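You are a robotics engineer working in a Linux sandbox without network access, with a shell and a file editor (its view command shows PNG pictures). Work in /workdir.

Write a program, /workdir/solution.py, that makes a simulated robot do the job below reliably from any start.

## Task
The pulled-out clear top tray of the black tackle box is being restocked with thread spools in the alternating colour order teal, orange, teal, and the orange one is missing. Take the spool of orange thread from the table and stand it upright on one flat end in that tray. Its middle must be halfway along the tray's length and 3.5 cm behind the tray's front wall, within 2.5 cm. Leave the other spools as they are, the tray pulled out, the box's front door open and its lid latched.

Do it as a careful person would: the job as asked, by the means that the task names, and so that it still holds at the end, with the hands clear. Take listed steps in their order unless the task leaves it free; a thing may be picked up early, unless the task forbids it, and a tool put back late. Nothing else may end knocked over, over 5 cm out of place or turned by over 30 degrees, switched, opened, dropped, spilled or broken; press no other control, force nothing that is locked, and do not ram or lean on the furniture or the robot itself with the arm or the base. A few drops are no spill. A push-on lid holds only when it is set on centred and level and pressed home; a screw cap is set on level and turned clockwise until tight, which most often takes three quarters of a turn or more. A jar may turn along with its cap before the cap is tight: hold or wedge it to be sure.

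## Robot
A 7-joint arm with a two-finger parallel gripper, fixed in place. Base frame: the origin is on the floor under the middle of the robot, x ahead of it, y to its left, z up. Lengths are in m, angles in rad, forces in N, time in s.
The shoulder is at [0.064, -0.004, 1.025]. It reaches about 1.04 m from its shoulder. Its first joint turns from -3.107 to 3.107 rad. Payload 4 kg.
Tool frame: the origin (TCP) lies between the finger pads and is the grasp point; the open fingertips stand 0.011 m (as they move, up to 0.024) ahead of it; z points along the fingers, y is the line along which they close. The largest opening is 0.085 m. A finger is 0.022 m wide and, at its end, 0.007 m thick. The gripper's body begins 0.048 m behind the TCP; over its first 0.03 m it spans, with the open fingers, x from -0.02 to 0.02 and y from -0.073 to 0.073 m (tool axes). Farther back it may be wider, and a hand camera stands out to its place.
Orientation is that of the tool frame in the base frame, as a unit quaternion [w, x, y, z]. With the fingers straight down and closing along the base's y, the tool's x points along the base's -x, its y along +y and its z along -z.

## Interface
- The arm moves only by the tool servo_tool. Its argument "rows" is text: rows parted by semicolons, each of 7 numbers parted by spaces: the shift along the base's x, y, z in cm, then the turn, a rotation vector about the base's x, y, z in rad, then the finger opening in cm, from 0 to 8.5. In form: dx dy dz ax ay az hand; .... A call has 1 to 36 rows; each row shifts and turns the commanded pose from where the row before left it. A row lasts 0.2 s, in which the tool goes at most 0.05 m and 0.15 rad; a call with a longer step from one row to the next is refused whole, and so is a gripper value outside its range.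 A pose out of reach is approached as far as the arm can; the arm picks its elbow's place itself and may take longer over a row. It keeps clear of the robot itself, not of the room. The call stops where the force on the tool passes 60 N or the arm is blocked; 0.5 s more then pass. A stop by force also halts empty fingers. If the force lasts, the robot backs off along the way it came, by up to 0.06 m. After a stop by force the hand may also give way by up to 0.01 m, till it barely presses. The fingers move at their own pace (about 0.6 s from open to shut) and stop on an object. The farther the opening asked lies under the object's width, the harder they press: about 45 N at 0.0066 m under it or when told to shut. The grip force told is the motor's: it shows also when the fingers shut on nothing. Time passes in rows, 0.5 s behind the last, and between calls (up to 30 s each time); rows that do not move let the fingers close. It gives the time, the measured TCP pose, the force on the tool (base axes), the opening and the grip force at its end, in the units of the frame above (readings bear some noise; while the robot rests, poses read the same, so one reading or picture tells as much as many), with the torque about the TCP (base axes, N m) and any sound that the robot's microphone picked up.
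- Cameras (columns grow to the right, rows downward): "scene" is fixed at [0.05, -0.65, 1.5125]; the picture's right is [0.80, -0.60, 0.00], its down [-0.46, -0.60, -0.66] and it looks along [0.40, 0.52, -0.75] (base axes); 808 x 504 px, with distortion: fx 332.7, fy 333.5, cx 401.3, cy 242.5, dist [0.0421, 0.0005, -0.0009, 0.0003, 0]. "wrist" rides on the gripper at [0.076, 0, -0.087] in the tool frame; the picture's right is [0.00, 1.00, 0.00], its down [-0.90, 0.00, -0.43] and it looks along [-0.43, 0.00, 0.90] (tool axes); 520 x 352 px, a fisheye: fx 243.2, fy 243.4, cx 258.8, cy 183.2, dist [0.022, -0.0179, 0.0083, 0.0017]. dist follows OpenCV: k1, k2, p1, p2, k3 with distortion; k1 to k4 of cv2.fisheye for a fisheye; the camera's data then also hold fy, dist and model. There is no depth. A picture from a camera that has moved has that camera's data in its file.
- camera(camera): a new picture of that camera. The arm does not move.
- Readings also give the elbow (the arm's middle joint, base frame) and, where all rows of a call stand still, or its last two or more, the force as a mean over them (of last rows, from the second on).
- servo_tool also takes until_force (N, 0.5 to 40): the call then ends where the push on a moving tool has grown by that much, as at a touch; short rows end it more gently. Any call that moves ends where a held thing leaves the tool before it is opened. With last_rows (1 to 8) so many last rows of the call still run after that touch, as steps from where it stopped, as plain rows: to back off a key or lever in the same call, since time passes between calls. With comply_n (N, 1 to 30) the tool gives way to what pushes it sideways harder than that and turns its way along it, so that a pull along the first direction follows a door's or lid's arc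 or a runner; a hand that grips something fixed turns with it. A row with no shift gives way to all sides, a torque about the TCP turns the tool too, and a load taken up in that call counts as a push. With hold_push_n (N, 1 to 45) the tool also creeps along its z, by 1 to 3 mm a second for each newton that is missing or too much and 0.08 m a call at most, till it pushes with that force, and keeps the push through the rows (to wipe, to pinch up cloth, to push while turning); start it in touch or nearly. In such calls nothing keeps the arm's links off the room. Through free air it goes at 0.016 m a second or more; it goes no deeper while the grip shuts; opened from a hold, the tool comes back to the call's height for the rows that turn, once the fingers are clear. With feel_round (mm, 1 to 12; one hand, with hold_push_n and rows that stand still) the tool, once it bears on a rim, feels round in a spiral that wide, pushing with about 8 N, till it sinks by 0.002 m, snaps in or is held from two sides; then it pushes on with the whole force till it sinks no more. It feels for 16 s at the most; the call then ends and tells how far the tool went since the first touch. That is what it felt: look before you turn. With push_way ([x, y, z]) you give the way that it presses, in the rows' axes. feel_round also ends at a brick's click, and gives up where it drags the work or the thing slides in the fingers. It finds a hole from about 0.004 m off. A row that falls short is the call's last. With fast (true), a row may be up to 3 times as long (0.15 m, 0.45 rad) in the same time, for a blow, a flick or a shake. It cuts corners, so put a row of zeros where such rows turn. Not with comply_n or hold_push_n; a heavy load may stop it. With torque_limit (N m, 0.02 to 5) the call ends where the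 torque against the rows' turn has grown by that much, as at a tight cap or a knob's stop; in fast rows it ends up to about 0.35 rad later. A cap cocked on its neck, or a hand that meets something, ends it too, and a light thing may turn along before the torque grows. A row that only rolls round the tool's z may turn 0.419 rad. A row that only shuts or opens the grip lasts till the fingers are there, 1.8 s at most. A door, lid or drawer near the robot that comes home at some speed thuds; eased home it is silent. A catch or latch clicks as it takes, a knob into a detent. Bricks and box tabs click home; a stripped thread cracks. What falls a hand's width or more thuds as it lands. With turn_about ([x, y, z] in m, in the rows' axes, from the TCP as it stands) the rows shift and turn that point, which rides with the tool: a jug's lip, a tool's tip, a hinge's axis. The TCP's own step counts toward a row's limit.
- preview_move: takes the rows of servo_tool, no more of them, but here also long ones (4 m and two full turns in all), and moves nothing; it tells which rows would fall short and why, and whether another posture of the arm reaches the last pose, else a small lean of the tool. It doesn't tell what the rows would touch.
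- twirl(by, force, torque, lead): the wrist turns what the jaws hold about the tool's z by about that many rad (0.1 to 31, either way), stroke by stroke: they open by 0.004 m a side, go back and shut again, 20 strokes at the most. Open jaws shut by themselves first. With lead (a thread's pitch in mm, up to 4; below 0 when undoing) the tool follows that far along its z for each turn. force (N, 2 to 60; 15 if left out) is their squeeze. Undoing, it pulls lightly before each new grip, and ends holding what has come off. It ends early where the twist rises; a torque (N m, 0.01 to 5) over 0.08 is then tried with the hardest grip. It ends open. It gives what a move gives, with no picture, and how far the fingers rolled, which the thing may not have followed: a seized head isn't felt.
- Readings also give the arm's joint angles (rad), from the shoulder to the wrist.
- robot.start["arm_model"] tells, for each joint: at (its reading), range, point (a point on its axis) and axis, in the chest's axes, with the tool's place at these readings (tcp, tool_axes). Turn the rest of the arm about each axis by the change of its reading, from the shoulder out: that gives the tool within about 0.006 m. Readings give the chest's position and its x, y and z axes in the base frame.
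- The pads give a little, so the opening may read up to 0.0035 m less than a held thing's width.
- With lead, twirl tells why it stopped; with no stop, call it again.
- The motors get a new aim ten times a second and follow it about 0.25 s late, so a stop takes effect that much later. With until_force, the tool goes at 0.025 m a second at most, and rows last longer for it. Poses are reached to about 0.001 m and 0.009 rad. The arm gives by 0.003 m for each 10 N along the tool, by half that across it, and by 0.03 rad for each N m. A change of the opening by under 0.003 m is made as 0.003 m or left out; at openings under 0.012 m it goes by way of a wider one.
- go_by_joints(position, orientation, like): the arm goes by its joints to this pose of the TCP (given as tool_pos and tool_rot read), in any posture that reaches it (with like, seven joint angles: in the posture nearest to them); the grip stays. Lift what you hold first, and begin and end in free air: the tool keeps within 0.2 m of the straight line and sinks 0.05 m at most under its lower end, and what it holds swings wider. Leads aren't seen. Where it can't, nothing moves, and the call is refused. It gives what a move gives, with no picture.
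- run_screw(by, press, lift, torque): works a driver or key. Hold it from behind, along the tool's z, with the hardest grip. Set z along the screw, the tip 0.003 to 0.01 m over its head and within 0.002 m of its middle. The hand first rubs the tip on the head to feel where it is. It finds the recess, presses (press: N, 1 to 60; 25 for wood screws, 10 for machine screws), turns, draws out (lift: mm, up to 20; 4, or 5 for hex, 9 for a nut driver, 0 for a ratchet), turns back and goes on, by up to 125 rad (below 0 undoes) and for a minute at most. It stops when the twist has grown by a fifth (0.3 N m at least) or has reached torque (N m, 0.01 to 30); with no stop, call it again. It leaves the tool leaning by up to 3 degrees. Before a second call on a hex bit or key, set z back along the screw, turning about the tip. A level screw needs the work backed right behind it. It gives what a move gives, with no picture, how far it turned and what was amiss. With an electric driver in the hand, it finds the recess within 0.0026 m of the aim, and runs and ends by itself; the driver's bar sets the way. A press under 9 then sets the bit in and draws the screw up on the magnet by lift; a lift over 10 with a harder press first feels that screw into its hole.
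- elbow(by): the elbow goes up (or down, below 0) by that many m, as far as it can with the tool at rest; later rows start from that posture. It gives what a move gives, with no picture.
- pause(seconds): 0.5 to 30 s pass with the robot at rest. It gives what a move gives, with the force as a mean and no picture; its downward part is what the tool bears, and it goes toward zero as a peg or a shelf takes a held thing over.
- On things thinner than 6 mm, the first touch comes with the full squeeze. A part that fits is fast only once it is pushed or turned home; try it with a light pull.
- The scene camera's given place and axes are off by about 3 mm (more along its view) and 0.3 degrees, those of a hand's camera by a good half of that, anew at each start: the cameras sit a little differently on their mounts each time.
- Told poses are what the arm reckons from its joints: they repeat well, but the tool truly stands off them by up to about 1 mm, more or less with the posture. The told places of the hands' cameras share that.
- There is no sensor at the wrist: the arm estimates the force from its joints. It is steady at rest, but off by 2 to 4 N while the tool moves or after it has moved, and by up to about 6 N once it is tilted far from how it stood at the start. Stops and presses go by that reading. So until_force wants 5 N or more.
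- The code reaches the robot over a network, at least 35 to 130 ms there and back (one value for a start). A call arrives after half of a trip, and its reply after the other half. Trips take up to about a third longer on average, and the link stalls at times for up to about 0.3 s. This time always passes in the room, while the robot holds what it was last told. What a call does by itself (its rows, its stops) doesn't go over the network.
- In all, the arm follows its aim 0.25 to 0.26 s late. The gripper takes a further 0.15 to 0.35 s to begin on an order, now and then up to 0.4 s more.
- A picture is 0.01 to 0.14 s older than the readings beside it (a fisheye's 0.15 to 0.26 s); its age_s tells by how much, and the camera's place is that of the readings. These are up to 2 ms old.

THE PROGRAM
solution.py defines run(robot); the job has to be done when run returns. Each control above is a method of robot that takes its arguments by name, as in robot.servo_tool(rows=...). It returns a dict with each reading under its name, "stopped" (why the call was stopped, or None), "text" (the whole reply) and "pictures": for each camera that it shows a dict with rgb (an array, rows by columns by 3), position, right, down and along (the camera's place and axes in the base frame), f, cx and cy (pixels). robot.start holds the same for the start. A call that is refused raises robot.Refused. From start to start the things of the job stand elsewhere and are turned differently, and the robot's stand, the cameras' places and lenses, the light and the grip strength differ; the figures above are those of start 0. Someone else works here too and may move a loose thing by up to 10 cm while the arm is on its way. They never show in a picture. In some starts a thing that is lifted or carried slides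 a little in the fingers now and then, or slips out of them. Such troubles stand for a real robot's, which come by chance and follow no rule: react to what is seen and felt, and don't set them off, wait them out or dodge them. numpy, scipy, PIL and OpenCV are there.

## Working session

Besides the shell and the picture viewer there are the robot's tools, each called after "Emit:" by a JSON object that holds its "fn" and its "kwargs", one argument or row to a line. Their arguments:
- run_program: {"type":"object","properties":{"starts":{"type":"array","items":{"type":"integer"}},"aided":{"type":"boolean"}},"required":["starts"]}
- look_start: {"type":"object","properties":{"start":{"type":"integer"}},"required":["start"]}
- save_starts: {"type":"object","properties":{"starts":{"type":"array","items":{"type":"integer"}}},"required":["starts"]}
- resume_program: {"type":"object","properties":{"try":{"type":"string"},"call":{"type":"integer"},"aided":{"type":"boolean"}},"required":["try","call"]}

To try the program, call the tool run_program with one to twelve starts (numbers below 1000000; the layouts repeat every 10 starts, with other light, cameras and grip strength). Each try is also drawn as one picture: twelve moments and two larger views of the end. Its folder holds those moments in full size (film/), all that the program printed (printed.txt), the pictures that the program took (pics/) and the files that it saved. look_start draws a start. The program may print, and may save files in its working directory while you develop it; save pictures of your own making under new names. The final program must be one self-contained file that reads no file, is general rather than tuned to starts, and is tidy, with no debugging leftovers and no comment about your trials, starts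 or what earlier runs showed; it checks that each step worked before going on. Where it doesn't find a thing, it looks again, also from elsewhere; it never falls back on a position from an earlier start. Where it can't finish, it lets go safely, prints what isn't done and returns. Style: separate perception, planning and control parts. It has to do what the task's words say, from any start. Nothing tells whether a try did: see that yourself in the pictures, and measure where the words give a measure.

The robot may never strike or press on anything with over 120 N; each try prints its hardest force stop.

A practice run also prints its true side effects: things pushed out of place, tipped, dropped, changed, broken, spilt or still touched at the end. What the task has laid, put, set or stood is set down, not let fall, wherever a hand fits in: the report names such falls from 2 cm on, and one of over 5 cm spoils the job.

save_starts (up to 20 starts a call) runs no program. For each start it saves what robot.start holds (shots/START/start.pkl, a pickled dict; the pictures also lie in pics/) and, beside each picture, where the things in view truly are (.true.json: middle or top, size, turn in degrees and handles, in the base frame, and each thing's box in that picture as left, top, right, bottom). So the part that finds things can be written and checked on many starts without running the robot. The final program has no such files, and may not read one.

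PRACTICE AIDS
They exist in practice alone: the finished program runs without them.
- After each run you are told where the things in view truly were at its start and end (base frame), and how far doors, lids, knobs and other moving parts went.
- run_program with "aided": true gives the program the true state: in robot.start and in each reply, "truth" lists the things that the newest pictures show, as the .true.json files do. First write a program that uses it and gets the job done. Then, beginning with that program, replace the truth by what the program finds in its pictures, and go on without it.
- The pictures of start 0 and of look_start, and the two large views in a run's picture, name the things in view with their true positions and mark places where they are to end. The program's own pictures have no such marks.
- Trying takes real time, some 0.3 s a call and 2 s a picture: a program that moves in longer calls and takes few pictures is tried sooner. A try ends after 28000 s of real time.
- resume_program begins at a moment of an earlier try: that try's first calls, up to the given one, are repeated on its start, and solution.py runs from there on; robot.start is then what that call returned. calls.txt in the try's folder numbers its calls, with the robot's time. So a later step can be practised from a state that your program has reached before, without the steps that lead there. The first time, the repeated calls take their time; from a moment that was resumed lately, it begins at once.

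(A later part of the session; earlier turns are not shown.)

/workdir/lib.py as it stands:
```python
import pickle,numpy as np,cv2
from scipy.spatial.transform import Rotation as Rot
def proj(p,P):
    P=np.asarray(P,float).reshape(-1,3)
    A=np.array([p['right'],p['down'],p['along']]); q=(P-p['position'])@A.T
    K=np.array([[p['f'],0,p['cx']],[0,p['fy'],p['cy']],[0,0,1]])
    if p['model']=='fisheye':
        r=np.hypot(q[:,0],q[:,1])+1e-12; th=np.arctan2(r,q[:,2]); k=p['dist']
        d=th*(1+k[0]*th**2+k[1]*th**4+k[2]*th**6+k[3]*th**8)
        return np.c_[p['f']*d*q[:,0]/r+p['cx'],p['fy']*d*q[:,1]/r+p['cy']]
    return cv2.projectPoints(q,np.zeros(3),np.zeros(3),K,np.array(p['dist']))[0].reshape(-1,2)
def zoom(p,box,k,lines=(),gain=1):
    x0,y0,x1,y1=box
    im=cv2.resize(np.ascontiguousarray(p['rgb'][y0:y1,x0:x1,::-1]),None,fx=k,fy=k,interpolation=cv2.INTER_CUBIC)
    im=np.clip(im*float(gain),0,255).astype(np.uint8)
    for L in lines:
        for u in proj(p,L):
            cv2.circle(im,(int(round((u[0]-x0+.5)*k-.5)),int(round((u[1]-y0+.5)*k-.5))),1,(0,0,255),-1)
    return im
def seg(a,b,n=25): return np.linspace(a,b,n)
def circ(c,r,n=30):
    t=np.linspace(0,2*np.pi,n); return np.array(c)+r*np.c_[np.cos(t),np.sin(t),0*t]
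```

Emit:
{"fn": "run_program", "kwargs": {
  "starts": [0,1,2,3,4,5,6,7,8,9,11,19],
  "aided": true
}}

```text
start 0: the program ran to its end; ended at 38 s after 34 calls; force stops 0; side effects: none; picture: runs/004_start0/film.png
truly, at the start (base frame, m): thread spool middle [0.5, 0.0, 0.768], turned -90.0 degrees; tackle box top tray compartment top [0.812, 0.035, 0.865], turned -83.0 degrees; curtain ring middle [0.54, 0.225, 0.76], turned -90.0 degrees; curtain ring middle [0.54, 0.178, 0.76], turned -90.0 degrees; thread spool middle [0.48, 0.1, 0.768], turned -90.0 degrees; curtain ring middle [0.59, 0.225, 0.76], turned -90.0 degrees; curtain ring middle [0.59, 0.178, 0.76], turned -90.0 degrees; curtain ring middle [0.64, 0.225, 0.76], turned -90.0 degrees
truly, at the end (base frame, m): thread spool middle [0.774, 0.023, 0.878], turned -94.0 degrees; tackle box top tray compartment top [0.812, 0.035, 0.865], turned -83.0 degrees; tackle box lid latch middle [0.822, 0.036, 0.979], turned to 0.0 degrees (shut 0.0, open 90.0); tackle box top tray middle [0.812, 0.035, 0.87], slid to 0.1196 (shut 0.0, open 0.12); thread spool middle [0.76, 0.129, 0.878], turned -90.0 degrees; thread spool middle [0.785, -0.069, 0.878], turned -90.0 degrees; tackle box front door middle [0.765, 0.031, 0.767], turned to 92.0 degrees (shut 0.0, open 92.0); tackle box handle middle [0.916, 0.047, 1.054], turned to -0.0 degrees (shut 0.0, open 90.0); tackle box lid middle [0.934, 0.05, 1.016], turned to -0.0 degrees (shut 0.0, open 100.0); thread spool middle [0.905, 0.046, 0.836], turned -90.0 degrees; thread spool middle [0.893, 0.146, 0.836], turned -90.0 degrees; thread spool middle [0.917, -0.053, 0.836], turned -90.0 degrees; tackle box middle tray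 middle [0.93, 0.049, 0.828], slid to 0.0 (shut 0.0, open 0.12); thread spool middle [0.905, 0.046, 0.794], turned -90.0 degrees; curtain ring middle [0.64, 0.178, 0.76], turned -90.0 degrees; cream tube middle [0.67, -0.17, 0.77], turned -165.0 degrees
truly, parts that move: tackle box lid latch turns from 0 (shut) to 90 (open) degrees: 0 at the start, 0 to 0 on the way, 0 at the end; tackle box front door turns from 0 (shut) to 92 (open) degrees: 92 at the start, 92 to 92 on the way, 92 at the end; tackle box top tray slides from 0 (shut) to 120 (open) mm: 120 at the start, 119.6 to 120 on the way, 119.6 at the end; tackle box handle turns from 0 (shut) to 90 (open) degrees: -0 at the start, -0 to -0 on the way, -0 at the end; tackle box lid turns from 0 (shut) to 100 (open) degrees: -0 at the start, -0 to -0 on the way, -0 at the end; tackle box middle tray slides from 0 (shut) to 120 (open) mm: 0 at the start, 0 to 0 on the way, 0 at the end; tackle box bottom tray slides from 0 (shut) to 120 (open) mm: 0 at the start, 0 to 0 on the way, 0 at the end
moved
moved
touch [ 0.0127 -0.0059  0.0001] [-0.9, 0.6, 1.9]

start 1: the program ran to its end; ended at 37 s after 34 calls; force stops 0; side effects: none; picture: runs/004_start1/film.png
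truly, at the start (base frame, m): thread spool middle [0.55, -0.1, 0.768], turned -90.0 degrees; tackle box top tray compartment top [0.862, -0.065, 0.865], turned -83.0 degrees; catalog middle [0.535, -0.29, 0.757], turned -96.0 degrees; catalog middle [0.485, -0.52, 0.757], turned -98.0 degrees
truly, at the end (base frame, m): thread spool middle [0.823, -0.07, 0.878], turned -87.0 degrees; tackle box top tray compartment top [0.862, -0.065, 0.865], turned -83.0 degrees; tackle box lid latch middle [0.872, -0.064, 0.979], turned to 0.0 degrees (shut 0.0, open 90.0); tackle box top tray middle [0.861, -0.065, 0.87], slid to 0.12 (shut 0.0, open 0.12); thread spool middle [0.834, -0.169, 0.878], turned -90.0 degrees; thread spool middle [0.81, 0.029, 0.878], turned -90.0 degrees; tackle box handle middle [0.966, -0.053, 1.054], turned to -0.0 degrees (shut 0.0, open 90.0); tackle box front door middle [0.815, -0.07, 0.767], turned to 92.0 degrees (shut 0.0, open 92.0); tackle box lid middle [0.984, -0.05, 1.016], turned to -0.0 degrees (shut 0.0, open 100.0); thread spool middle [0.955, -0.054, 0.836], turned -90.0 degrees; thread spool middle [0.967, -0.153, 0.836], turned -90.0 degrees; thread spool middle [0.943, 0.045, 0.836], turned -90.0 degrees; tackle box middle tray middle [0.98, -0.051, 0.828], slid to 0.0 (shut 0.0, open 0.12); thread spool middle [0.955, -0.054, 0.794], turned -90.0 degrees; curtain ring middle [0.69, 0.078, 0.76], turned -90.0 degrees; cream tube middle [0.719, -0.27, 0.77], turned -165.0 degrees
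truly, parts that move: tackle box lid latch turns from 0 (shut) to 90 (open) degrees: 0 at the start, 0 to 0 on the way, 0 at the end; tackle box top tray slides from 0 (shut) to 120 (open) mm: 120 at the start, 120 to 120 on the way, 120 at the end; tackle box handle turns from 0 (shut) to 90 (open) degrees: -0 at the start, -0 to -0 on the way, -0 at the end; tackle box front door turns from 0 (shut) to 92 (open) degrees: 92 at the start, 92 to 92 on the way, 92 at the end; tackle box lid turns from 0 (shut) to 100 (open) degrees: -0 at the start, -0 to -0 on the way, -0 at the end; tackle box middle tray slides from 0 (shut) to 120 (open) mm: 0 at the start, 0 to 0 on the way, 0 at the end; tackle box bottom tray slides from 0 (shut) to 120 (open) mm: 0 at the start, 0 to 0 on the way, 0 at the end
moved
moved
touch [0.0007 0.0001 0.0006] [0.4, -0.5, 2.0]

start 2: the program ran to its end; ended at 35 s after 30 calls; force stops 0; side effects: none; picture: runs/004_start2/film.png
truly, at the start (base frame, m): thread spool middle [0.55, -0.05, 0.768], turned -90.0 degrees; tackle box top tray compartment top [0.862, -0.015, 0.865], turned -83.0 degrees; curtain ring middle [0.59, 0.175, 0.76], turned -90.0 degrees; curtain ring middle [0.59, 0.128, 0.76], turned -90.0 degrees; thread spool middle [0.53, 0.05, 0.768], turned -90.0 degrees; curtain ring middle [0.64, 0.175, 0.76], turned -90.0 degrees; curtain ring middle [0.64, 0.128, 0.76], turned -90.0 degrees
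truly, at the end (base frame, m): thread spool middle [0.823, -0.021, 0.878], turned -90.0 degrees; tackle box top tray compartment top [0.862, -0.015, 0.865], turned -83.0 degrees; tackle box lid latch middle [0.872, -0.014, 0.979], turned to 0.0 degrees (shut 0.0, open 90.0); tackle box top tray middle [0.861, -0.015, 0.87], slid to 0.1198 (shut 0.0, open 0.12); thread spool middle [0.81, 0.079, 0.878], turned -90.0 degrees; thread spool middle [0.835, -0.119, 0.878], turned -90.0 degrees; tackle box handle middle [0.966, -0.003, 1.054], turned to -0.0 degrees (shut 0.0, open 90.0); tackle box front door middle [0.815, -0.02, 0.767], turned to 92.0 degrees (shut 0.0, open 92.0); tackle box lid middle [0.984, 0.0, 1.016], turned to -0.0 degrees (shut 0.0, open 100.0); thread spool middle [0.955, -0.004, 0.836], turned -90.0 degrees; thread spool middle [0.943, 0.095, 0.836], turned -90.0 degrees; thread spool middle [0.967, -0.103, 0.836], turned -90.0 degrees; tackle box middle tray middle [0.98, -0.001, 0.828], slid to 0.0 (shut 0.0, open 0.12); thread spool middle [0.955, -0.004, 0.794], turned -90.0 degrees; curtain ring middle [0.69, 0.128, 0.76], turned -90.0 degrees; cream tube middle [0.719, -0.22, 0.77], turned -165.0 degrees
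truly, parts that move: tackle box lid latch turns from 0 (shut) to 90 (open) degrees: 0 at the start, 0 to 0 on the way, 0 at the end; tackle box top tray slides from 0 (shut) to 120 (open) mm: 120 at the start, 119.8 to 120 on the way, 119.8 at the end; tackle box handle turns from 0 (shut) to 90 (open) degrees: -0 at the start, -0 to -0 on the way, -0 at the end; tackle box front door turns from 0 (shut) to 92 (open) degrees: 92 at the start, 92 to 92 on the way, 92 at the end; tackle box lid turns from 0 (shut) to 100 (open) degrees: -0 at the start, -0 to -0 on the way, -0 at the end; tackle box middle tray slides from 0 (shut) to 120 (open) mm: 0 at the start, 0 to 0 on the way, 0 at the end; tackle box bottom tray slides from 0 (shut) to 120 (open) mm: 0 at the start, 0 to 0 on the way, 0 at the end
touch [ 0.0006 -0.0008 -0.0002] [-1.2, -0.2, 2.2]

start 3: the program ran to its end; ended at 34 s after 30 calls; force stops 0; side effects: none; picture: runs/004_start3/film.png
truly, at the start (base frame, m): thread spool middle [0.5, 0.0, 0.768], turned -90.0 degrees; tackle box top tray compartment top [0.812, 0.035, 0.865], turned -83.0 degrees; thread spool middle [0.48, 0.1, 0.768], turned -90.0 degrees; curtain ring middle [0.54, 0.178, 0.76], turned -90.0 degrees; curtain ring middle [0.54, 0.225, 0.76], turned -90.0 degrees; curtain ring middle [0.59, 0.178, 0.76], turned -90.0 degrees; curtain ring middle [0.59, 0.225, 0.76], turned -90.0 degrees; thread spool middle [0.76, 0.129, 0.878], turned -90.0 degrees; curtain ring middle [0.64, 0.178, 0.76], turned -90.0 degrees; curtain ring middle [0.64, 0.225, 0.76], turned -90.0 degrees; tackle box lid latch middle [0.822, 0.036, 0.979], turned to 0.0 degrees (shut 0.0, open 90.0)
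truly, at the end (base frame, m): thread spool middle [0.773, 0.03, 0.878], turned -90.0 degrees; tackle box top tray compartment top [0.812, 0.035, 0.865], turned -83.0 degrees; tackle box lid latch middle [0.822, 0.036, 0.979], turned to 0.0 degrees (shut 0.0, open 90.0); tackle box top tray middle [0.811, 0.035, 0.87], slid to 0.1198 (shut 0.0, open 0.12); thread spool middle [0.785, -0.069, 0.878], turned -90.0 degrees; thread spool middle [0.76, 0.129, 0.878], turned -90.0 degrees; tackle box handle middle [0.916, 0.047, 1.054], turned to -0.0 degrees (shut 0.0, open 90.0); tackle box front door middle [0.765, 0.03, 0.767], turned to 92.0 degrees (shut 0.0, open 92.0); tackle box lid middle [0.934, 0.05, 1.016], turned to -0.0 degrees (shut 0.0, open 100.0); thread spool middle [0.905, 0.046, 0.836], turned -90.0 degrees; thread spool middle [0.917, -0.053, 0.836], turned -90.0 degrees; thread spool middle [0.893, 0.145, 0.836], turned -90.0 degrees; tackle box middle tray middle [0.93, 0.049, 0.828], slid to 0.0 (shut 0.0, open 0.12); thread spool middle [0.905, 0.046, 0.794], turned -90.0 degrees; curtain ring middle [0.64, 0.178, 0.76], turned -90.0 degrees; cream tube middle [0.669, -0.17, 0.77], turned -165.0 degrees
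truly, parts that move: tackle box lid latch turns from 0 (shut) to 90 (open) degrees: 0 at the start, 0 to 0 on the way, 0 at the end; tackle box front door turns from 0 (shut) to 92 (open) degrees: 92 at the start, 92 to 92 on the way, 92 at the end; tackle box top tray slides from 0 (shut) to 120 (open) mm: 120 at the start, 119.8 to 120 on the way, 119.8 at the end; tackle box handle turns from 0 (shut) to 90 (open) degrees: -0 at the start, -0 to -0 on the way, -0 at the end; tackle box lid turns from 0 (shut) to 100 (open) degrees: -0 at the start, -0 to -0 on the way, -0 at the end; tackle box middle tray slides from 0 (shut) to 120 (open) mm: 0 at the start, 0 to 0 on the way, 0 at the end; tackle box bottom tray slides from 0 (shut) to 120 (open) mm: 0 at the start, 0 to 0 on the way, 0 at the end
touch [ 0.0004 -0.      0.    ] [-0.6, 0.3, 1.5]

start 4: the program ran to its end; ended at 35 s after 30 calls; force stops 0; side effects: none; picture: runs/004_start4/film.png
truly, at the start (base frame, m): thread spool middle [0.55, -0.1, 0.768], turned -90.0 degrees; tackle box top tray compartment top [0.862, -0.065, 0.865], turned -83.0 degrees; catalog middle [0.535, -0.29, 0.757], turned -96.0 degrees; thread spool middle [0.53, 0.0, 0.768], turned -90.0 degrees
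truly, at the end (base frame, m): thread spool middle [0.823, -0.07, 0.878], turned -90.0 degrees; tackle box top tray compartment top [0.863, -0.065, 0.865], turned -83.0 degrees; tackle box lid latch middle [0.872, -0.064, 0.979], turned to 0.0 degrees (shut 0.0, open 90.0); tackle box top tray middle [0.862, -0.065, 0.87], slid to 0.1192 (shut 0.0, open 0.12); thread spool middle [0.811, 0.029, 0.878], turned -90.0 degrees; thread spool middle [0.835, -0.169, 0.878], turned -90.0 degrees; tackle box handle middle [0.966, -0.053, 1.054], turned to -0.0 degrees (shut 0.0, open 90.0); tackle box front door middle [0.815, -0.07, 0.767], turned to 92.0 degrees (shut 0.0, open 92.0); tackle box lid middle [0.984, -0.05, 1.016], turned to -0.0 degrees (shut 0.0, open 100.0); thread spool middle [0.955, -0.054, 0.836], turned -90.0 degrees; thread spool middle [0.943, 0.045, 0.836], turned -90.0 degrees; thread spool middle [0.967, -0.153, 0.836], turned -90.0 degrees; tackle box middle tray middle [0.98, -0.051, 0.828], slid to 0.0 (shut 0.0, open 0.12); thread spool middle [0.955, -0.054, 0.794], turned -90.0 degrees; curtain ring middle [0.69, 0.078, 0.76], turned -90.0 degrees; cream tube middle [0.719, -0.27, 0.77], turned -165.0 degrees
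truly, parts that move: tackle box lid latch turns from 0 (shut) to 90 (open) degrees: 0 at the start, 0 to 0 on the way, 0 at the end; tackle box top tray slides from 0 (shut) to 120 (open) mm: 120 at the start, 119.2 to 120 on the way, 119.2 at the end; tackle box handle turns from 0 (shut) to 90 (open) degrees: -0 at the start, -0 to -0 on the way, -0 at the end; tackle box front door turns from 0 (shut) to 92 (open) degrees: 92 at the start, 92 to 92 on the way, 92 at the end; tackle box lid turns from 0 (shut) to 100 (open) degrees: -0 at the start, -0 to -0 on the way, -0 at the end; tackle box middle tray slides from 0 (shut) to 120 (open) mm: 0 at the start, 0 to 0 on the way, 0 at the end; tackle box bottom tray slides from 0 (shut) to 120 (open) mm: 0 at the start, 0 to 0 on the way, 0 at the end
touch [ 0.0004 -0.0006  0.0008] [-0.9, -0.3, 0.7]

start 5: the program ran to its end; ended at 34 s after 32 calls; force stops 0; side effects: none; picture: runs/004_start5/film.png
truly, at the start (base frame, m): thread spool middle [0.55, -0.05, 0.768], turned -90.0 degrees; tackle box top tray compartment top [0.862, -0.015, 0.865], turned -83.0 degrees; thread spool middle [0.53, 0.05, 0.768], turned -90.0 degrees; curtain ring middle [0.59, 0.128, 0.76], turned -90.0 degrees; curtain ring middle [0.59, 0.175, 0.76], turned -90.0 degrees; curtain ring middle [0.64, 0.128, 0.76], turned -90.0 degrees; curtain ring middle [0.64, 0.175, 0.76], turned -90.0 degrees; curtain ring middle [0.69, 0.128, 0.76], turned -90.0 degrees; curtain ring middle [0.69, 0.175, 0.76], turned -90.0 degrees; thread spool middle [0.81, 0.079, 0.878], turned -90.0 degrees
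truly, at the end (base frame, m): thread spool middle [0.823, -0.021, 0.878], turned -95.0 degrees; tackle box top tray compartment top [0.862, -0.015, 0.865], turned -83.0 degrees; tackle box lid latch middle [0.872, -0.014, 0.979], turned to 0.0 degrees (shut 0.0, open 90.0); tackle box top tray middle [0.861, -0.015, 0.87], slid to 0.1197 (shut 0.0, open 0.12); thread spool middle [0.835, -0.119, 0.878], turned -90.0 degrees; thread spool middle [0.81, 0.079, 0.878], turned -90.0 degrees; tackle box handle middle [0.966, -0.003, 1.054], turned to -0.0 degrees (shut 0.0, open 90.0); tackle box front door middle [0.815, -0.02, 0.767], turned to 92.0 degrees (shut 0.0, open 92.0); tackle box lid middle [0.984, 0.0, 1.016], turned to -0.0 degrees (shut 0.0, open 100.0); thread spool middle [0.955, -0.004, 0.836], turned -90.0 degrees; thread spool middle [0.967, -0.103, 0.836], turned -90.0 degrees; thread spool middle [0.943, 0.095, 0.836], turned -90.0 degrees; tackle box middle tray middle [0.98, -0.001, 0.828], slid to 0.0 (shut 0.0, open 0.12); thread spool middle [0.955, -0.004, 0.794], turned -90.0 degrees; curtain ring middle [0.69, 0.128, 0.76], turned -90.0 degrees; cream tube middle [0.719, -0.22, 0.77], turned -165.0 degrees
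truly, parts that move: tackle box lid latch turns from 0 (shut) to 90 (open) degrees: 0 at the start, 0 to 0 on the way, 0 at the end; tackle box top tray slides from 0 (shut) to 120 (open) mm: 120 at the start, 119.7 to 120 on the way, 119.7 at the end; tackle box handle turns from 0 (shut) to 90 (open) degrees: -0 at the start, -0 to -0 on the way, -0 at the end; tackle box front door turns from 0 (shut) to 92 (open) degrees: 92 at the start, 92 to 92 on the way, 92 at the end; tackle box lid turns from 0 (shut) to 100 (open) degrees: -0 at the start, -0 to -0 on the way, -0 at the end; tackle box middle tray slides from 0 (shut) to 120 (open) mm: 0 at the start, 0 to 0 on the way, 0 at the end; tackle box bottom tray slides from 0 (shut) to 120 (open) mm: 0 at the start, 0 to 0 on the way, 0 at the end
moved
touch [-0.0007 -0.0007 -0.0005] [0.8, 2.0, 2.7]

start 6: the program ran to its end; ended at 48 s after 42 calls; force stops 0; side effects: none; picture: runs/004_start6/film.png
truly, at the start (base frame, m): thread spool middle [0.5, 0.0, 0.768], turned -90.0 degrees; tackle box top tray compartment top [0.812, 0.035, 0.865], turned -83.0 degrees; thread spool middle [0.48, 0.1, 0.768], turned -90.0 degrees; thread spool middle [0.784, -0.069, 0.878], turned -90.0 degrees; tackle box lid latch middle [0.822, 0.036, 0.979], turned to 0.0 degrees (shut 0.0, open 90.0); thread spool middle [0.76, 0.129, 0.878], turned -90.0 degrees; tackle box top tray middle [0.811, 0.035, 0.87], slid to 0.12 (shut 0.0, open 0.12); curtain ring middle [0.54, 0.178, 0.76], turned -90.0 degrees; curtain ring middle [0.59, 0.178, 0.76], turned -90.0 degrees; catalog middle [0.485, -0.19, 0.757], turned -96.0 degrees; cream tube middle [0.669, -0.17, 0.77], turned -165.0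 degrees; curtain ring middle [0.64, 0.178, 0.76], turned -90.0 degrees; tackle box front door middle [0.765, 0.03, 0.767], turned to 92.0 degrees (shut 0.0, open 92.0); curtain ring middle [0.54, 0.225, 0.76], turned -90.0 degrees; curtain ring middle [0.59, 0.225, 0.76], turned -90.0 degrees; curtain ring middle [0.64, 0.225, 0.76], turned -90.0 degrees
truly, at the end (base frame, m): thread spool middle [0.772, 0.03, 0.878], turned -111.0 degrees; tackle box top tray compartment top [0.813, 0.035, 0.865], turned -83.0 degrees; tackle box lid latch middle [0.822, 0.036, 0.979], turned to 0.0 degrees (shut 0.0, open 90.0); tackle box top tray middle [0.812, 0.035, 0.87], slid to 0.1189 (shut 0.0, open 0.12); thread spool middle [0.761, 0.129, 0.878], turned -90.0 degrees; thread spool middle [0.785, -0.069, 0.878], turned -90.0 degrees; tackle box handle middle [0.916, 0.047, 1.054], turned to -0.0 degrees (shut 0.0, open 90.0); tackle box front door middle [0.765, 0.03, 0.767], turned to 92.0 degrees (shut 0.0, open 92.0); tackle box lid middle [0.934, 0.05, 1.016], turned to -0.0 degrees (shut 0.0, open 100.0); thread spool middle [0.905, 0.046, 0.836], turned -90.0 degrees; thread spool middle [0.893, 0.145, 0.836], turned -90.0 degrees; thread spool middle [0.917, -0.053, 0.836], turned -90.0 degrees; tackle box middle tray middle [0.93, 0.049, 0.828], slid to 0.0 (shut 0.0, open 0.12); thread spool middle [0.905, 0.046, 0.794], turned -90.0 degrees; curtain ring middle [0.64, 0.178, 0.76], turned -90.0 degrees; cream tube middle [0.669, -0.17, 0.77], turned -165.0 degrees
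truly, parts that move: tackle box lid latch turns from 0 (shut) to 90 (open) degrees: 0 at the start, 0 to 0 on the way, 0 at the end; tackle box top tray slides from 0 (shut) to 120 (open) mm: 120 at the start, 118.9 to 120 on the way, 118.9 at the end; tackle box front door turns from 0 (shut) to 92 (open) degrees: 92 at the start, 92 to 92 on the way, 92 at the end; tackle box handle turns from 0 (shut) to 90 (open) degrees: -0 at the start, -0 to -0 on the way, -0 at the end; tackle box lid turns from 0 (shut) to 100 (open) degrees: -0 at the start, -0 to -0 on the way, -0 at the end; tackle box middle tray slides from 0 (shut) to 120 (open) mm: 0 at the start, 0 to 0 on the way, 0 at the end; tackle box bottom tray slides from 0 (shut) to 120 (open) mm: 0 at the start, 0 to 0 on the way, 0 at the end
slip at [0.6253, 0.012, 0.9072] 22.3
touch [ 0.0001 -0.0006  0.0001] [0.7, -0.6, 1.8]

start 7: the program ran to its end; ended at 35 s after 32 calls; force stops 0; side effects: none; picture: runs/004_start7/film.png
truly, at the start (base frame, m): thread spool middle [0.55, -0.1, 0.768], turned -90.0 degrees; tackle box top tray compartment top [0.862, -0.065, 0.865], turned -83.0 degrees; thread spool middle [0.53, 0.0, 0.768], turned -90.0 degrees; catalog middle [0.535, -0.29, 0.757], turned -96.0 degrees; curtain ring middle [0.59, 0.078, 0.76], turned -90.0 degrees; curtain ring middle [0.64, 0.078, 0.76], turned -90.0 degrees; curtain ring middle [0.59, 0.125, 0.76], turned -90.0 degrees; curtain ring middle [0.64, 0.125, 0.76], turned -90.0 degrees; curtain ring middle [0.69, 0.078, 0.76], turned -90.0 degrees; thread spool middle [0.81, 0.029, 0.878], turned -90.0 degrees; cream tube middle [0.719, -0.27, 0.77], turned -165.0 degrees; thread spool middle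 [0.834, -0.169, 0.878], turned -90.0 degrees; tackle box lid latch middle [0.872, -0.064, 0.979], turned to 0.0 degrees (shut 0.0, open 90.0)
truly, at the end (base frame, m): thread spool middle [0.822, -0.072, 0.878], turned -104.0 degrees; tackle box top tray compartment top [0.862, -0.065, 0.865], turned -83.0 degrees; tackle box lid latch middle [0.872, -0.064, 0.979], turned to 0.0 degrees (shut 0.0, open 90.0); tackle box top tray middle [0.861, -0.065, 0.87], slid to 0.1197 (shut 0.0, open 0.12); thread spool middle [0.835, -0.169, 0.878], turned -90.0 degrees; thread spool middle [0.81, 0.029, 0.878], turned -90.0 degrees; tackle box handle middle [0.966, -0.053, 1.054], turned to -0.0 degrees (shut 0.0, open 90.0); tackle box front door middle [0.815, -0.07, 0.767], turned to 92.0 degrees (shut 0.0, open 92.0); tackle box lid middle [0.984, -0.05, 1.016], turned to -0.0 degrees (shut 0.0, open 100.0); thread spool middle [0.955, -0.054, 0.836], turned -90.0 degrees; thread spool middle [0.967, -0.153, 0.836], turned -90.0 degrees; thread spool middle [0.943, 0.045, 0.836], turned -90.0 degrees; tackle box middle tray middle [0.98, -0.051, 0.828], slid to 0.0 (shut 0.0, open 0.12); thread spool middle [0.955, -0.054, 0.794], turned -90.0 degrees; curtain ring middle [0.69, 0.078, 0.76], turned -90.0 degrees; cream tube middle [0.719, -0.27, 0.77], turned -165.0 degrees
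truly, parts that move: tackle box lid latch turns from 0 (shut) to 90 (open) degrees: 0 at the start, 0 to 0 on the way, 0 at the end; tackle box top tray slides from 0 (shut) to 120 (open) mm: 120 at the start, 119.7 to 120 on the way, 119.7 at the end; tackle box handle turns from 0 (shut) to 90 (open) degrees: -0 at the start, -0 to -0 on the way, -0 at the end; tackle box front door turns from 0 (shut) to 92 (open) degrees: 92 at the start, 92 to 92 on the way, 92 at the end; tackle box lid turns from 0 (shut) to 100 (open) degrees: -0 at the start, -0 to -0 on the way, -0 at the end; tackle box middle tray slides from 0 (shut) to 120 (open) mm: 0 at the start, 0 to 0 on the way, 0 at the end; tackle box bottom tray slides from 0 (shut) to 120 (open) mm: 0 at the start, 0 to 0 on the way, 0 at the end
moved
touch [ 0.0011 -0.0001  0.    ] [1.0, 2.2, 0.2]

start 8: the program ran to its end; ended at 41 s after 34 calls; force stops 0; side effects: none; picture: runs/004_start8/film.png
truly, at the start (base frame, m): thread spool middle [0.55, -0.05, 0.768], turned -90.0 degrees; tackle box top tray compartment top [0.862, -0.015, 0.865], turned -83.0 degrees; thread spool middle [0.53, 0.05, 0.768], turned -90.0 degrees; curtain ring middle [0.59, 0.128, 0.76], turned -90.0 degrees; curtain ring middle [0.59, 0.175, 0.76], turned -90.0 degrees; curtain ring middle [0.64, 0.128, 0.76], turned -90.0 degrees; curtain ring middle [0.64, 0.175, 0.76], turned -90.0 degrees; curtain ring middle [0.69, 0.128, 0.76], turned -90.0 degrees; thread spool middle [0.81, 0.079, 0.878], turned -90.0 degrees; curtain ring middle [0.69, 0.175, 0.76], turned -90.0 degrees; catalog middle [0.535, -0.24, 0.757], turned -96.0 degrees; tackle box lid latch middle [0.872, -0.014,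 0.979], turned to 0.0 degrees (shut 0.0, open 90.0)
truly, at the end (base frame, m): thread spool middle [0.822, -0.021, 0.878], turned -99.0 degrees; tackle box top tray compartment top [0.863, -0.015, 0.865], turned -83.0 degrees; tackle box lid latch middle [0.872, -0.014, 0.979], turned to 0.0 degrees (shut 0.0, open 90.0); tackle box top tray middle [0.862, -0.015, 0.87], slid to 0.1193 (shut 0.0, open 0.12); thread spool middle [0.811, 0.079, 0.878], turned -90.0 degrees; thread spool middle [0.835, -0.119, 0.878], turned -90.0 degrees; tackle box handle middle [0.966, -0.003, 1.054], turned to -0.0 degrees (shut 0.0, open 90.0); tackle box front door middle [0.815, -0.02, 0.767], turned to 92.0 degrees (shut 0.0, open 92.0); tackle box lid middle [0.984, 0.0, 1.016], turned to -0.0 degrees (shut 0.0, open 100.0); thread spool middle [0.955, -0.004, 0.836], turned -90.0 degrees; thread spool middle [0.943, 0.095, 0.836], turned -90.0 degrees; thread spool middle [0.967, -0.103, 0.836], turned -90.0 degrees; tackle box middle tray middle [0.98, -0.001, 0.828], slid to 0.0 (shut 0.0, open 0.12); thread spool middle [0.955, -0.004, 0.794], turned -90.0 degrees; curtain ring middle [0.69, 0.128, 0.76], turned -90.0 degrees; cream tube middle [0.719, -0.22, 0.77], turned -165.0 degrees
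truly, parts that move: tackle box lid latch turns from 0 (shut) to 90 (open) degrees: 0 at the start, 0 to 0 on the way, 0 at the end; tackle box top tray slides from 0 (shut) to 120 (open) mm: 120 at the start, 119.3 to 120 on the way, 119.3 at the end; tackle box handle turns from 0 (shut) to 90 (open) degrees: -0 at the start, -0 to -0 on the way, -0 at the end; tackle box front door turns from 0 (shut) to 92 (open) degrees: 92 at the start, 92 to 92 on the way, 92 at the end; tackle box lid turns from 0 (shut) to 100 (open) degrees: -0 at the start, -0 to -0 on the way, -0 at the end; tackle box middle tray slides from 0 (shut) to 120 (open) mm: 0 at the start, 0 to 0 on the way, 0 at the end; tackle box bottom tray slides from 0 (shut) to 120 (open) mm: 0 at the start, 0 to 0 on the way, 0 at the end
moved
moved
touch [ 0.0002 -0.0009  0.0003] [1.6, -0.8, -1.6]

start 9: the program ran to its end; ended at 30 s after 26 calls; force stops 0; side effects: spool tipped; picture: runs/004_start9/film.png
truly, at the start (base frame, m): thread spool middle [0.5, 0.0, 0.768], turned -90.0 degrees; tackle box top tray compartment top [0.812, 0.035, 0.865], turned -83.0 degrees; catalog middle [0.485, -0.19, 0.757], turned -96.0 degrees; catalog middle [0.435, -0.42, 0.757], turned -98.0 degrees; nail polish bottle middle [0.535, -0.44, 0.787], turned -90.0 degrees; cream tube middle [0.611, -0.335, 0.77], turned -152.0 degrees; nail polish bottle middle [0.55, -0.485, 0.787], turned -90.0 degrees; cream tube middle [0.639, -0.376, 0.77], turned -152.0 degrees; cream tube middle [0.669, -0.25, 0.77], turned -170.0 degrees; cream tube middle [0.669, -0.17, 0.77], turned -165.0 degrees; cream tube middle [0.664, -0.422, 0.77], turned -150.0 degrees
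truly, at the end (base frame, m): thread spool middle [0.607, 0.004, 0.77], turned -71.0 degrees; tackle box top tray compartment top [0.812, 0.035, 0.865], turned -83.0 degrees; thread spool middle [0.48, 0.1, 0.768], turned -90.0 degrees; catalog middle [0.485, -0.19, 0.757], turned -96.0 degrees; curtain ring middle [0.54, 0.178, 0.76], turned -90.0 degrees; curtain ring middle [0.59, 0.178, 0.76], turned -90.0 degrees; curtain ring middle [0.54, 0.225, 0.76], turned -90.0 degrees; curtain ring middle [0.59, 0.225, 0.76], turned -90.0 degrees; curtain ring middle [0.64, 0.178, 0.76], turned -90.0 degrees; cream tube middle [0.669, -0.17, 0.77], turned -165.0 degrees; curtain ring middle [0.64, 0.225, 0.76], turned -90.0 degrees; cream tube middle [0.669, -0.25, 0.77], turned -170.0 degrees; thread spool middle [0.76, 0.129, 0.878], turned -90.0 degrees; thread spool middle [0.784, -0.069, 0.878], turned -90.0 degrees; tackle box front door middle [0.765, 0.03, 0.767], turned to 92.0 degrees (shut 0.0, open 92.0); cream tube middle [0.611, -0.335, 0.77], turned -152.0 degrees
truly, parts that move: tackle box lid latch turns from 0 (shut) to 90 (open) degrees: 0 at the start, 0 to 0 on the way, 0 at the end; tackle box front door turns from 0 (shut) to 92 (open) degrees: 92 at the start, 92 to 92 on the way, 92 at the end; tackle box top tray slides from 0 (shut) to 120 (open) mm: 120 at the start, 120 to 120 on the way, 120 at the end; tackle box handle turns from 0 (shut) to 90 (open) degrees: -0 at the start, -0 to -0 on the way, -0 at the end; tackle box lid turns from 0 (shut) to 100 (open) degrees: -0 at the start, -0 to -0 on the way, -0 at the end; tackle box middle tray slides from 0 (shut) to 120 (open) mm: 0 at the start, 0 to 0 on the way, 0 at the end
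slip at [0.6846, 0.0174, 0.9424] 25.2
lost {'name': 'thread spool', 'centre': [0.607, 0.004, 0.77], 'size': [0.032, 0.03, 0.026], 'yaw': -71.0, 'tilt': 90, 'foot_top_z': [0.748, 0.792]}

start 11: the program ran to its end; ended at 49 s after 42 calls; force stops 0; side effects: none; picture: runs/004_start11/film.png
truly, at the start (base frame, m): thread spool middle [0.55, -0.1, 0.768], turned -90.0 degrees; tackle box top tray compartment top [0.862, -0.065, 0.865], turned -83.0 degrees; thread spool middle [0.53, 0.0, 0.768], turned -90.0 degrees; curtain ring middle [0.59, 0.078, 0.76], turned -90.0 degrees; curtain ring middle [0.59, 0.125, 0.76], turned -90.0 degrees; curtain ring middle [0.64, 0.078, 0.76], turned -90.0 degrees; curtain ring middle [0.64, 0.125, 0.76], turned -90.0 degrees; curtain ring middle [0.69, 0.078, 0.76], turned -90.0 degrees; catalog middle [0.535, -0.29, 0.757], turned -96.0 degrees; thread spool middle [0.81, 0.029, 0.878], turned -90.0 degrees; curtain ring middle [0.69, 0.125, 0.76], turned -90.0 degrees; tackle box lid latch middle [0.872, -0.064, 0.979], turned to 0.0 degrees (shut 0.0, open 90.0); thread spool middle [0.834, -0.169, 0.878], turned -90.0 degrees; tackle box top tray middle [0.861, -0.065, 0.87], slid to 0.12 (shut 0.0, open 0.12); cream tube middle [0.72, -0.27, 0.77], turned -165.0 degrees; tackle box front door middle [0.815, -0.069, 0.767], turned to 92.0 degrees (shut 0.0, open 92.0)
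truly, at the end (base frame, m): thread spool middle [0.823, -0.07, 0.878], turned -124.0 degrees; tackle box top tray compartment top [0.862, -0.065, 0.865], turned -83.0 degrees; tackle box lid latch middle [0.872, -0.064, 0.979], turned to 0.0 degrees (shut 0.0, open 90.0); tackle box top tray middle [0.861, -0.065, 0.87], slid to 0.1197 (shut 0.0, open 0.12); thread spool middle [0.81, 0.029, 0.878], turned -90.0 degrees; thread spool middle [0.835, -0.169, 0.878], turned -90.0 degrees; tackle box handle middle [0.966, -0.053, 1.054], turned to -0.0 degrees (shut 0.0, open 90.0); tackle box front door middle [0.815, -0.069, 0.767], turned to 92.0 degrees (shut 0.0, open 92.0); tackle box lid middle [0.984, -0.05, 1.016], turned to -0.0 degrees (shut 0.0, open 100.0); thread spool middle [0.955, -0.054, 0.836], turned -90.0 degrees; thread spool middle [0.943, 0.046, 0.836], turned -90.0 degrees; thread spool middle [0.967, -0.153, 0.836], turned -90.0 degrees; tackle box middle tray middle [0.98, -0.051, 0.828], slid to 0.0 (shut 0.0, open 0.12); thread spool middle [0.955, -0.054, 0.794], turned -90.0 degrees; curtain ring middle [0.69, 0.078, 0.76], turned -90.0 degrees; cream tube middle [0.72, -0.27, 0.77], turned -165.0 degrees
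truly, parts that move: tackle box lid latch turns from 0 (shut) to 90 (open) degrees: 0 at the start, 0 to 0 on the way, 0 at the end; tackle box top tray slides from 0 (shut) to 120 (open) mm: 120 at the start, 119.7 to 120 on the way, 119.7 at the end; tackle box front door turns from 0 (shut) to 92 (open) degrees: 92 at the start, 92 to 92 on the way, 92 at the end; tackle box handle turns from 0 (shut) to 90 (open) degrees: -0 at the start, -0 to -0 on the way, -0 at the end; tackle box lid turns from 0 (shut) to 100 (open) degrees: -0 at the start, -0 to -0 on the way, -0 at the end; tackle box middle tray slides from 0 (shut) to 120 (open) mm: 0 at the start, 0 to 0 on the way, 0 at the end; tackle box bottom tray slides from 0 (shut) to 120 (open) mm: 0 at the start, 0 to 0 on the way, 0 at the end
slip at [0.6932, -0.0841, 0.9176] 27.4
touch [-0.0001 -0.0002 -0.0007] [0.1, 1.9, -0.5]

start 19: the program ran to its end; ended at 30 s after 30 calls; force stops 0; side effects: none; picture: runs/004_start19/film.png
truly, at the start (base frame, m): thread spool middle [0.5, 0.0, 0.768], turned -90.0 degrees; tackle box top tray compartment top [0.812, 0.035, 0.865], turned -83.0 degrees; thread spool middle [0.48, 0.1, 0.768], turned -90.0 degrees; curtain ring middle [0.54, 0.178, 0.76], turned -90.0 degrees; tackle box lid latch middle [0.822, 0.036, 0.979], turned to 0.0 degrees (shut 0.0, open 90.0); thread spool middle [0.76, 0.129, 0.878], turned -90.0 degrees; curtain ring middle [0.59, 0.178, 0.76], turned -90.0 degrees; catalog middle [0.485, -0.19, 0.757], turned -96.0 degrees; curtain ring middle [0.54, 0.225, 0.76], turned -90.0 degrees; thread spool middle [0.784, -0.069, 0.878], turned -90.0 degrees; curtain ring middle [0.64, 0.178, 0.76],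 turned -90.0 degrees; curtain ring middle [0.59, 0.225, 0.76], turned -90.0 degrees; tackle box top tray middle [0.811, 0.035, 0.87], slid to 0.12 (shut 0.0, open 0.12); curtain ring middle [0.64, 0.225, 0.76], turned -90.0 degrees; cream tube middle [0.669, -0.17, 0.77], turned -165.0 degrees; tackle box front door middle [0.765, 0.03, 0.767], turned to 92.0 degrees (shut 0.0, open 92.0)
truly, at the end (base frame, m): thread spool middle [0.773, 0.029, 0.878], turned -90.0 degrees; tackle box top tray compartment top [0.812, 0.035, 0.865], turned -83.0 degrees; tackle box lid latch middle [0.822, 0.036, 0.979], turned to 0.0 degrees (shut 0.0, open 90.0); tackle box top tray middle [0.812, 0.035, 0.87], slid to 0.1195 (shut 0.0, open 0.12); thread spool middle [0.761, 0.129, 0.878], turned -90.0 degrees; thread spool middle [0.785, -0.069, 0.878], turned -90.0 degrees; tackle box front door middle [0.765, 0.03, 0.767], turned to 92.0 degrees (shut 0.0, open 92.0); tackle box handle middle [0.916, 0.047, 1.054], turned to -0.0 degrees (shut 0.0, open 90.0); tackle box lid middle [0.934, 0.05, 1.016], turned to -0.0 degrees (shut 0.0, open 100.0); thread spool middle [0.905, 0.046, 0.836], turned -90.0 degrees; thread spool middle [0.893, 0.145, 0.836], turned -90.0 degrees; thread spool middle [0.917, -0.053, 0.836], turned -90.0 degrees; tackle box middle tray middle [0.93, 0.049, 0.828], slid to 0.0 (shut 0.0, open 0.12); thread spool middle [0.905, 0.046, 0.794], turned -90.0 degrees; curtain ring middle [0.64, 0.178, 0.76], turned -90.0 degrees; cream tube middle [0.669, -0.17, 0.77], turned -165.0 degrees
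truly, parts that move: tackle box lid latch turns from 0 (shut) to 90 (open) degrees: 0 at the start, 0 to 0 on the way, 0 at the end; tackle box top tray slides from 0 (shut) to 120 (open) mm: 120 at the start, 119.5 to 120 on the way, 119.5 at the end; tackle box front door turns from 0 (shut) to 92 (open) degrees: 92 at the start, 92 to 92 on the way, 92 at the end; tackle box handle turns from 0 (shut) to 90 (open) degrees: -0 at the start, -0 to -0 on the way, -0 at the end; tackle box lid turns from 0 (shut) to 100 (open) degrees: -0 at the start, -0 to -0 on the way, -0 at the end; tackle box middle tray slides from 0 (shut) to 120 (open) mm: 0 at the start, 0 to 0 on the way, 0 at the end; tackle box bottom tray slides from 0 (shut) to 120 (open) mm: 0 at the start, 0 to 0 on the way, 0 at the end
touch [ 0.0004 -0.0005  0.    ] [-0.8, -1.5, 2.4]
```

```bash
cd /workdir; cut -c1-200 runs/004_start0/moves.txt; echo; for s in 1 2 3 4 5 6 7 8 9 11 19; do sed -n 2p runs/004_start$s/moves.txt | cut -d']' -f4-; done; cat > t.py <<'EOF'
from lib import *
for s in [0,1,5,7,8,6,11]:
    log=pickle.load(open(f'runs/004_start{s}/log.pkl','rb'))
    o=[]
    for l in log:
        T=l['truth']; T=T['things'] if isinstance(T,dict) else T
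        S=[t for t in T if 'spool' in t['name']]
        if l['tag'] in('spool1','spool2','grasp','lifted','hover'): o.append((l['tag'],S[0]['centre'],S[0]['tilt']))
    print(s,o)
EOF
python3 t.py
```

```text
[0.3203 0.3356 1.12  ] -> [0.3199, 0.3353, 1.1205] None [-0.5, -1.5, -0.8] 0.0853 0.1 1.0 [0.831, 0.265, -0.108, 1.311, 0.028, 1.564, 2.208]
[ 3.996e-01 -4.000e-04  1.120e+00] -> [0.3996, -0.0004, 1.12] None [-0.9, -0.5, 0.0] 0.0853 0.0 7.5 [-1.396, 0.597, -2.176, 1.822, 0.738, 1.44, 2.318]
[0.38 0.   0.98] -> [0.3799, -0.0001, 0.98] None [-0.8, 0.3, 0.3] 0.0853 0.0 9.3 [-1.429, 0.627, -2.046, 2.32, 1.016, 0.983, 2.011]
[0.6036 0.0094 1.055 ] -> [0.6045, 0.0101, 1.0551] None [-1.0, -0.6, 0.9] 0.0853 0.0 11.4 [-0.897, 0.75, -1.595, 1.67, 1.091, 1.105, 2.421]
[0.7028 0.0216 0.985 ] -> [0.7035, 0.0215, 0.9844] None [-1.1, -0.3, -0.4] 0.0853 0.0 13.1 [-0.599, 0.955, -1.372, 1.372, 1.18, 1.164, 2.517]
[0.5738 0.0058 0.985 ] -> [0.574, 0.0061, 0.985] None [0.0, -0.2, 0.8] 0.0853 0.1 14.7 [-0.902, 0.794, -1.525, 1.82, 1.138, 1.037, 2.334]
[ 0.4007 -0.0122  0.898 ] -> [0.4008, -0.0122, 0.8981] None [-0.7, -0.1, 0.1] 0.0853 0.1 16.4 [-1.237, 0.684, -1.62, 2.447, 1.401, 0.733, 1.913]
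[ 0.4702 -0.0037  0.828 ] -> [0.471, -0.0037, 0.8276] None [-0.4, -0.9, 0.2] 0.0705 0.1 17.7 [-0.899, 0.894, -1.269, 2.344, 1.761, 0.787, 1.686]
[0.4162 0.0293 0.828 ] -> [0.4168, 0.0297, 0.8289] None [-0.3, -1.1, 0.1] 0.0699 0.1 18.9 [-0.799, 0.853, -1.316, 2.512, 1.843, 0.871, 1.386]
[0.3952 0.0413 0.828 ] -> [0.4073, 0.0352, 0.828] None [-2.5, -1.2, 0.3] 0.0699 0.0 20.2 [-0.796, 1.028, -1.496, 2.536, 1.787, 1.119, 1.395]
[0.4176 0.0441 0.784 ] -> [0.4296, 0.0384, 0.7844] None [-1.4, -0.1, 0.4] 0.0601 0.1 21.9 [-0.719, 1.161, -1.344, 2.503, 1.972, 1.164, 1.347]
[0.4176 0.0441 0.784 ] -> [0.4294, 0.0387, 0.7841] None [-1.2, -0.2, 0.3] 0.0312 44.3 24.0 [-0.717, 1.161, -1.344, 2.503, 1.974, 1.166, 1.346]
[0.4176 0.0441 0.824 ] -> [0.4302, 0.0387, 0.8249] None [-0.2, -0.1, -0.5] 0.0312 44.0 25.3 [-0.784, 1.047, -1.468, 2.464, 1.782, 1.105, 1.459]
[0.6855 0.0195 0.944 ] -> [0.698, 0.0131, 0.9442] None [-0.4, -0.8, 0.4] 0.0312 44.2 28.2 [-0.637, 1.087, -1.487, 1.459, 1.367, 1.215, 2.412]
[0.7649 0.0292 0.944 ] -> [0.7772, 0.0237, 0.9435] None [-1.0, 0.3, -0.2] 0.0312 44.1 29.4 [-0.463, 1.162, -1.438, 1.115, 1.367, 1.26, 2.597]
[0.7649 0.0292 0.906 ] -> [0.7773, 0.0221, 0.9065] None [-0.4, 0.0, 0.4] 0.0312 44.5 30.8 [-0.482, 1.211, -1.421, 1.171, 1.414, 1.208, 2.564]
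[0.7776 0.0233 0.8941] -> [0.7776, 0.0233, 0.8941] stopped in row 10: the force on the tool changed by as much as was asked; the commanded pose now lies on the row's line, as far along as the tool got
[0.7776 0.0233 0.8941] -> [0.7776, 0.0234, 0.894] None [-0.8, 0.7, 1.2] 0.0551 0.0 34.9 [-0.48, 1.223, -1.403, 1.183, 1.422, 1.185, 2.552]
[0.7478 0.0196 0.9641] -> [0.7476, 0.0193, 0.9633] None [0.0, 0.4, -1.6] 0.0551 0.1 36.5 [-0.527, 1.11, -1.47, 1.22, 1.339, 1.271, 2.559]
[0.7028 0.0216 0.985 ] -> [0.7031, 0.0213, 0.9846] None [-0.8, 0.1, -0.4] 0.0853 0.1 38.0 [-0.604, 1.042, -1.515, 1.368, 1.307, 1.278, 2.466]

 0.0852 0.0 8.4 [1.543, 0.572, 2.354, 1.871, -0.656, 1.456, -2.295]
 0.0853 0.0 7.1 [-1.395, 0.6, -2.178, 1.824, 0.742, 1.438, 2.316]
 0.0852 0.1 4.8 [-1.396, 0.6, -2.178, 1.824, 0.742, 1.438, 2.318]
 0.0852 0.0 7.2 [1.55, 0.565, 2.349, 1.868, -0.648, 1.45, -2.307]
 0.0852 0.1 4.4 [-1.388, 0.604, -2.176, 1.822, 0.744, 1.443, 2.314]
 0.0852 0.0 5.0 [-1.398, 0.597, -2.175, 1.822, 0.735, 1.435, 2.325]
 0.0852 0.2 6.5 [1.552, 0.564, 2.349, 1.866, -0.646, 1.449, -2.309]
 0.0853 0.0 10.9 [-1.393, 0.606, -2.18, 1.826, 0.742, 1.438, 2.311]
 0.0851 0.0 7.5 [1.545, 0.567, 2.349, 1.868, -0.654, 1.452, -2.299]
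 0.0851 0.1 10.9 [-1.391, 0.602, -2.18, 1.826, 0.745, 1.44, 2.314]
 0.0851 0.1 3.5 [-1.429, 0.574, -2.166, 1.82, 0.71, 1.41, 2.353]
0 [('spool1', [0.5, 0.0, 0.768], 0), ('spool2', [0.446, 0.033, 0.768], 0), ('spool2', [0.425, 0.045, 0.768], 0), ('spool2', [0.425, 0.045, 0.768], 0), ('grasp', [0.425, 0.045, 0.768], 0), ('lifted', [0.427, 0.038, 0.809], 0), ('hover', [0.774, 0.023, 0.928], 0)]
1 [('spool1', [0.55, -0.1, 0.768], 0), ('spool2', [0.498, -0.071, 0.768], 0), ('spool2', [0.466, -0.052, 0.768], 0), ('spool2', [0.466, -0.052, 0.768], 0), ('grasp', [0.466, -0.052, 0.768], 0), ('lifted', [0.467, -0.053, 0.808], 0), ('hover', [0.823, -0.07, 0.928], 0)]
5 [('spool1', [0.55, -0.05, 0.768], 0), ('spool2', [0.606, -0.083, 0.768], 0), ('spool2', [0.607, -0.084, 0.768], 0), ('grasp', [0.607, -0.084, 0.768], 0), ('lifted', [0.607, -0.086, 0.808], 0), ('hover', [0.822, -0.022, 0.928], 0)]
7 [('spool1', [0.55, -0.1, 0.768], 0), ('spool2', [0.606, -0.113, 0.768], 0), ('spool2', [0.606, -0.113, 0.768], 0), ('grasp', [0.606, -0.113, 0.768], 0), ('lifted', [0.606, -0.115, 0.808], 0), ('hover', [0.822, -0.07, 0.927], 0)]
8 [('spool1', [0.55, -0.05, 0.768], 0), ('spool2', [0.495, -0.021, 0.768], 0), ('spool2', [0.488, -0.017, 0.768], 0), ('spool2', [0.488, -0.017, 0.768], 0), ('grasp', [0.488, -0.017, 0.768], 0), ('lifted', [0.487, -0.018, 0.807], 0), ('hover', [0.822, -0.021, 0.927], 0)]
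6 [('spool1', [0.5, 0.0, 0.768], 0), ('spool2', [0.5, 0.0, 0.768], 0), ('grasp', [0.5, 0.0, 0.768], 0), ('lifted', [0.501, -0.001, 0.808], 0), ('spool1', [0.581, -0.011, 0.768], 0), ('spool2', [0.581, -0.011, 0.768], 0), ('grasp', [0.581, -0.011, 0.768], 0), ('lifted', [0.581, -0.011, 0.808], 1), ('hover', [0.772, 0.03, 0.928], 1)]
11 [('spool1', [0.55, -0.1, 0.768], 0), ('spool2', [0.55, -0.1, 0.768], 0), ('grasp', [0.55, -0.1, 0.768], 0), ('lifted', [0.55, -0.1, 0.809], 0), ('spool1', [0.671, -0.096, 0.768], 0), ('spool2', [0.671, -0.096, 0.768], 0), ('grasp', [0.671, -0.096, 0.768], 0), ('lifted', [0.671, -0.096, 0.809], 0), ('hover', [0.823, -0.07, 0.928], 0)]
```

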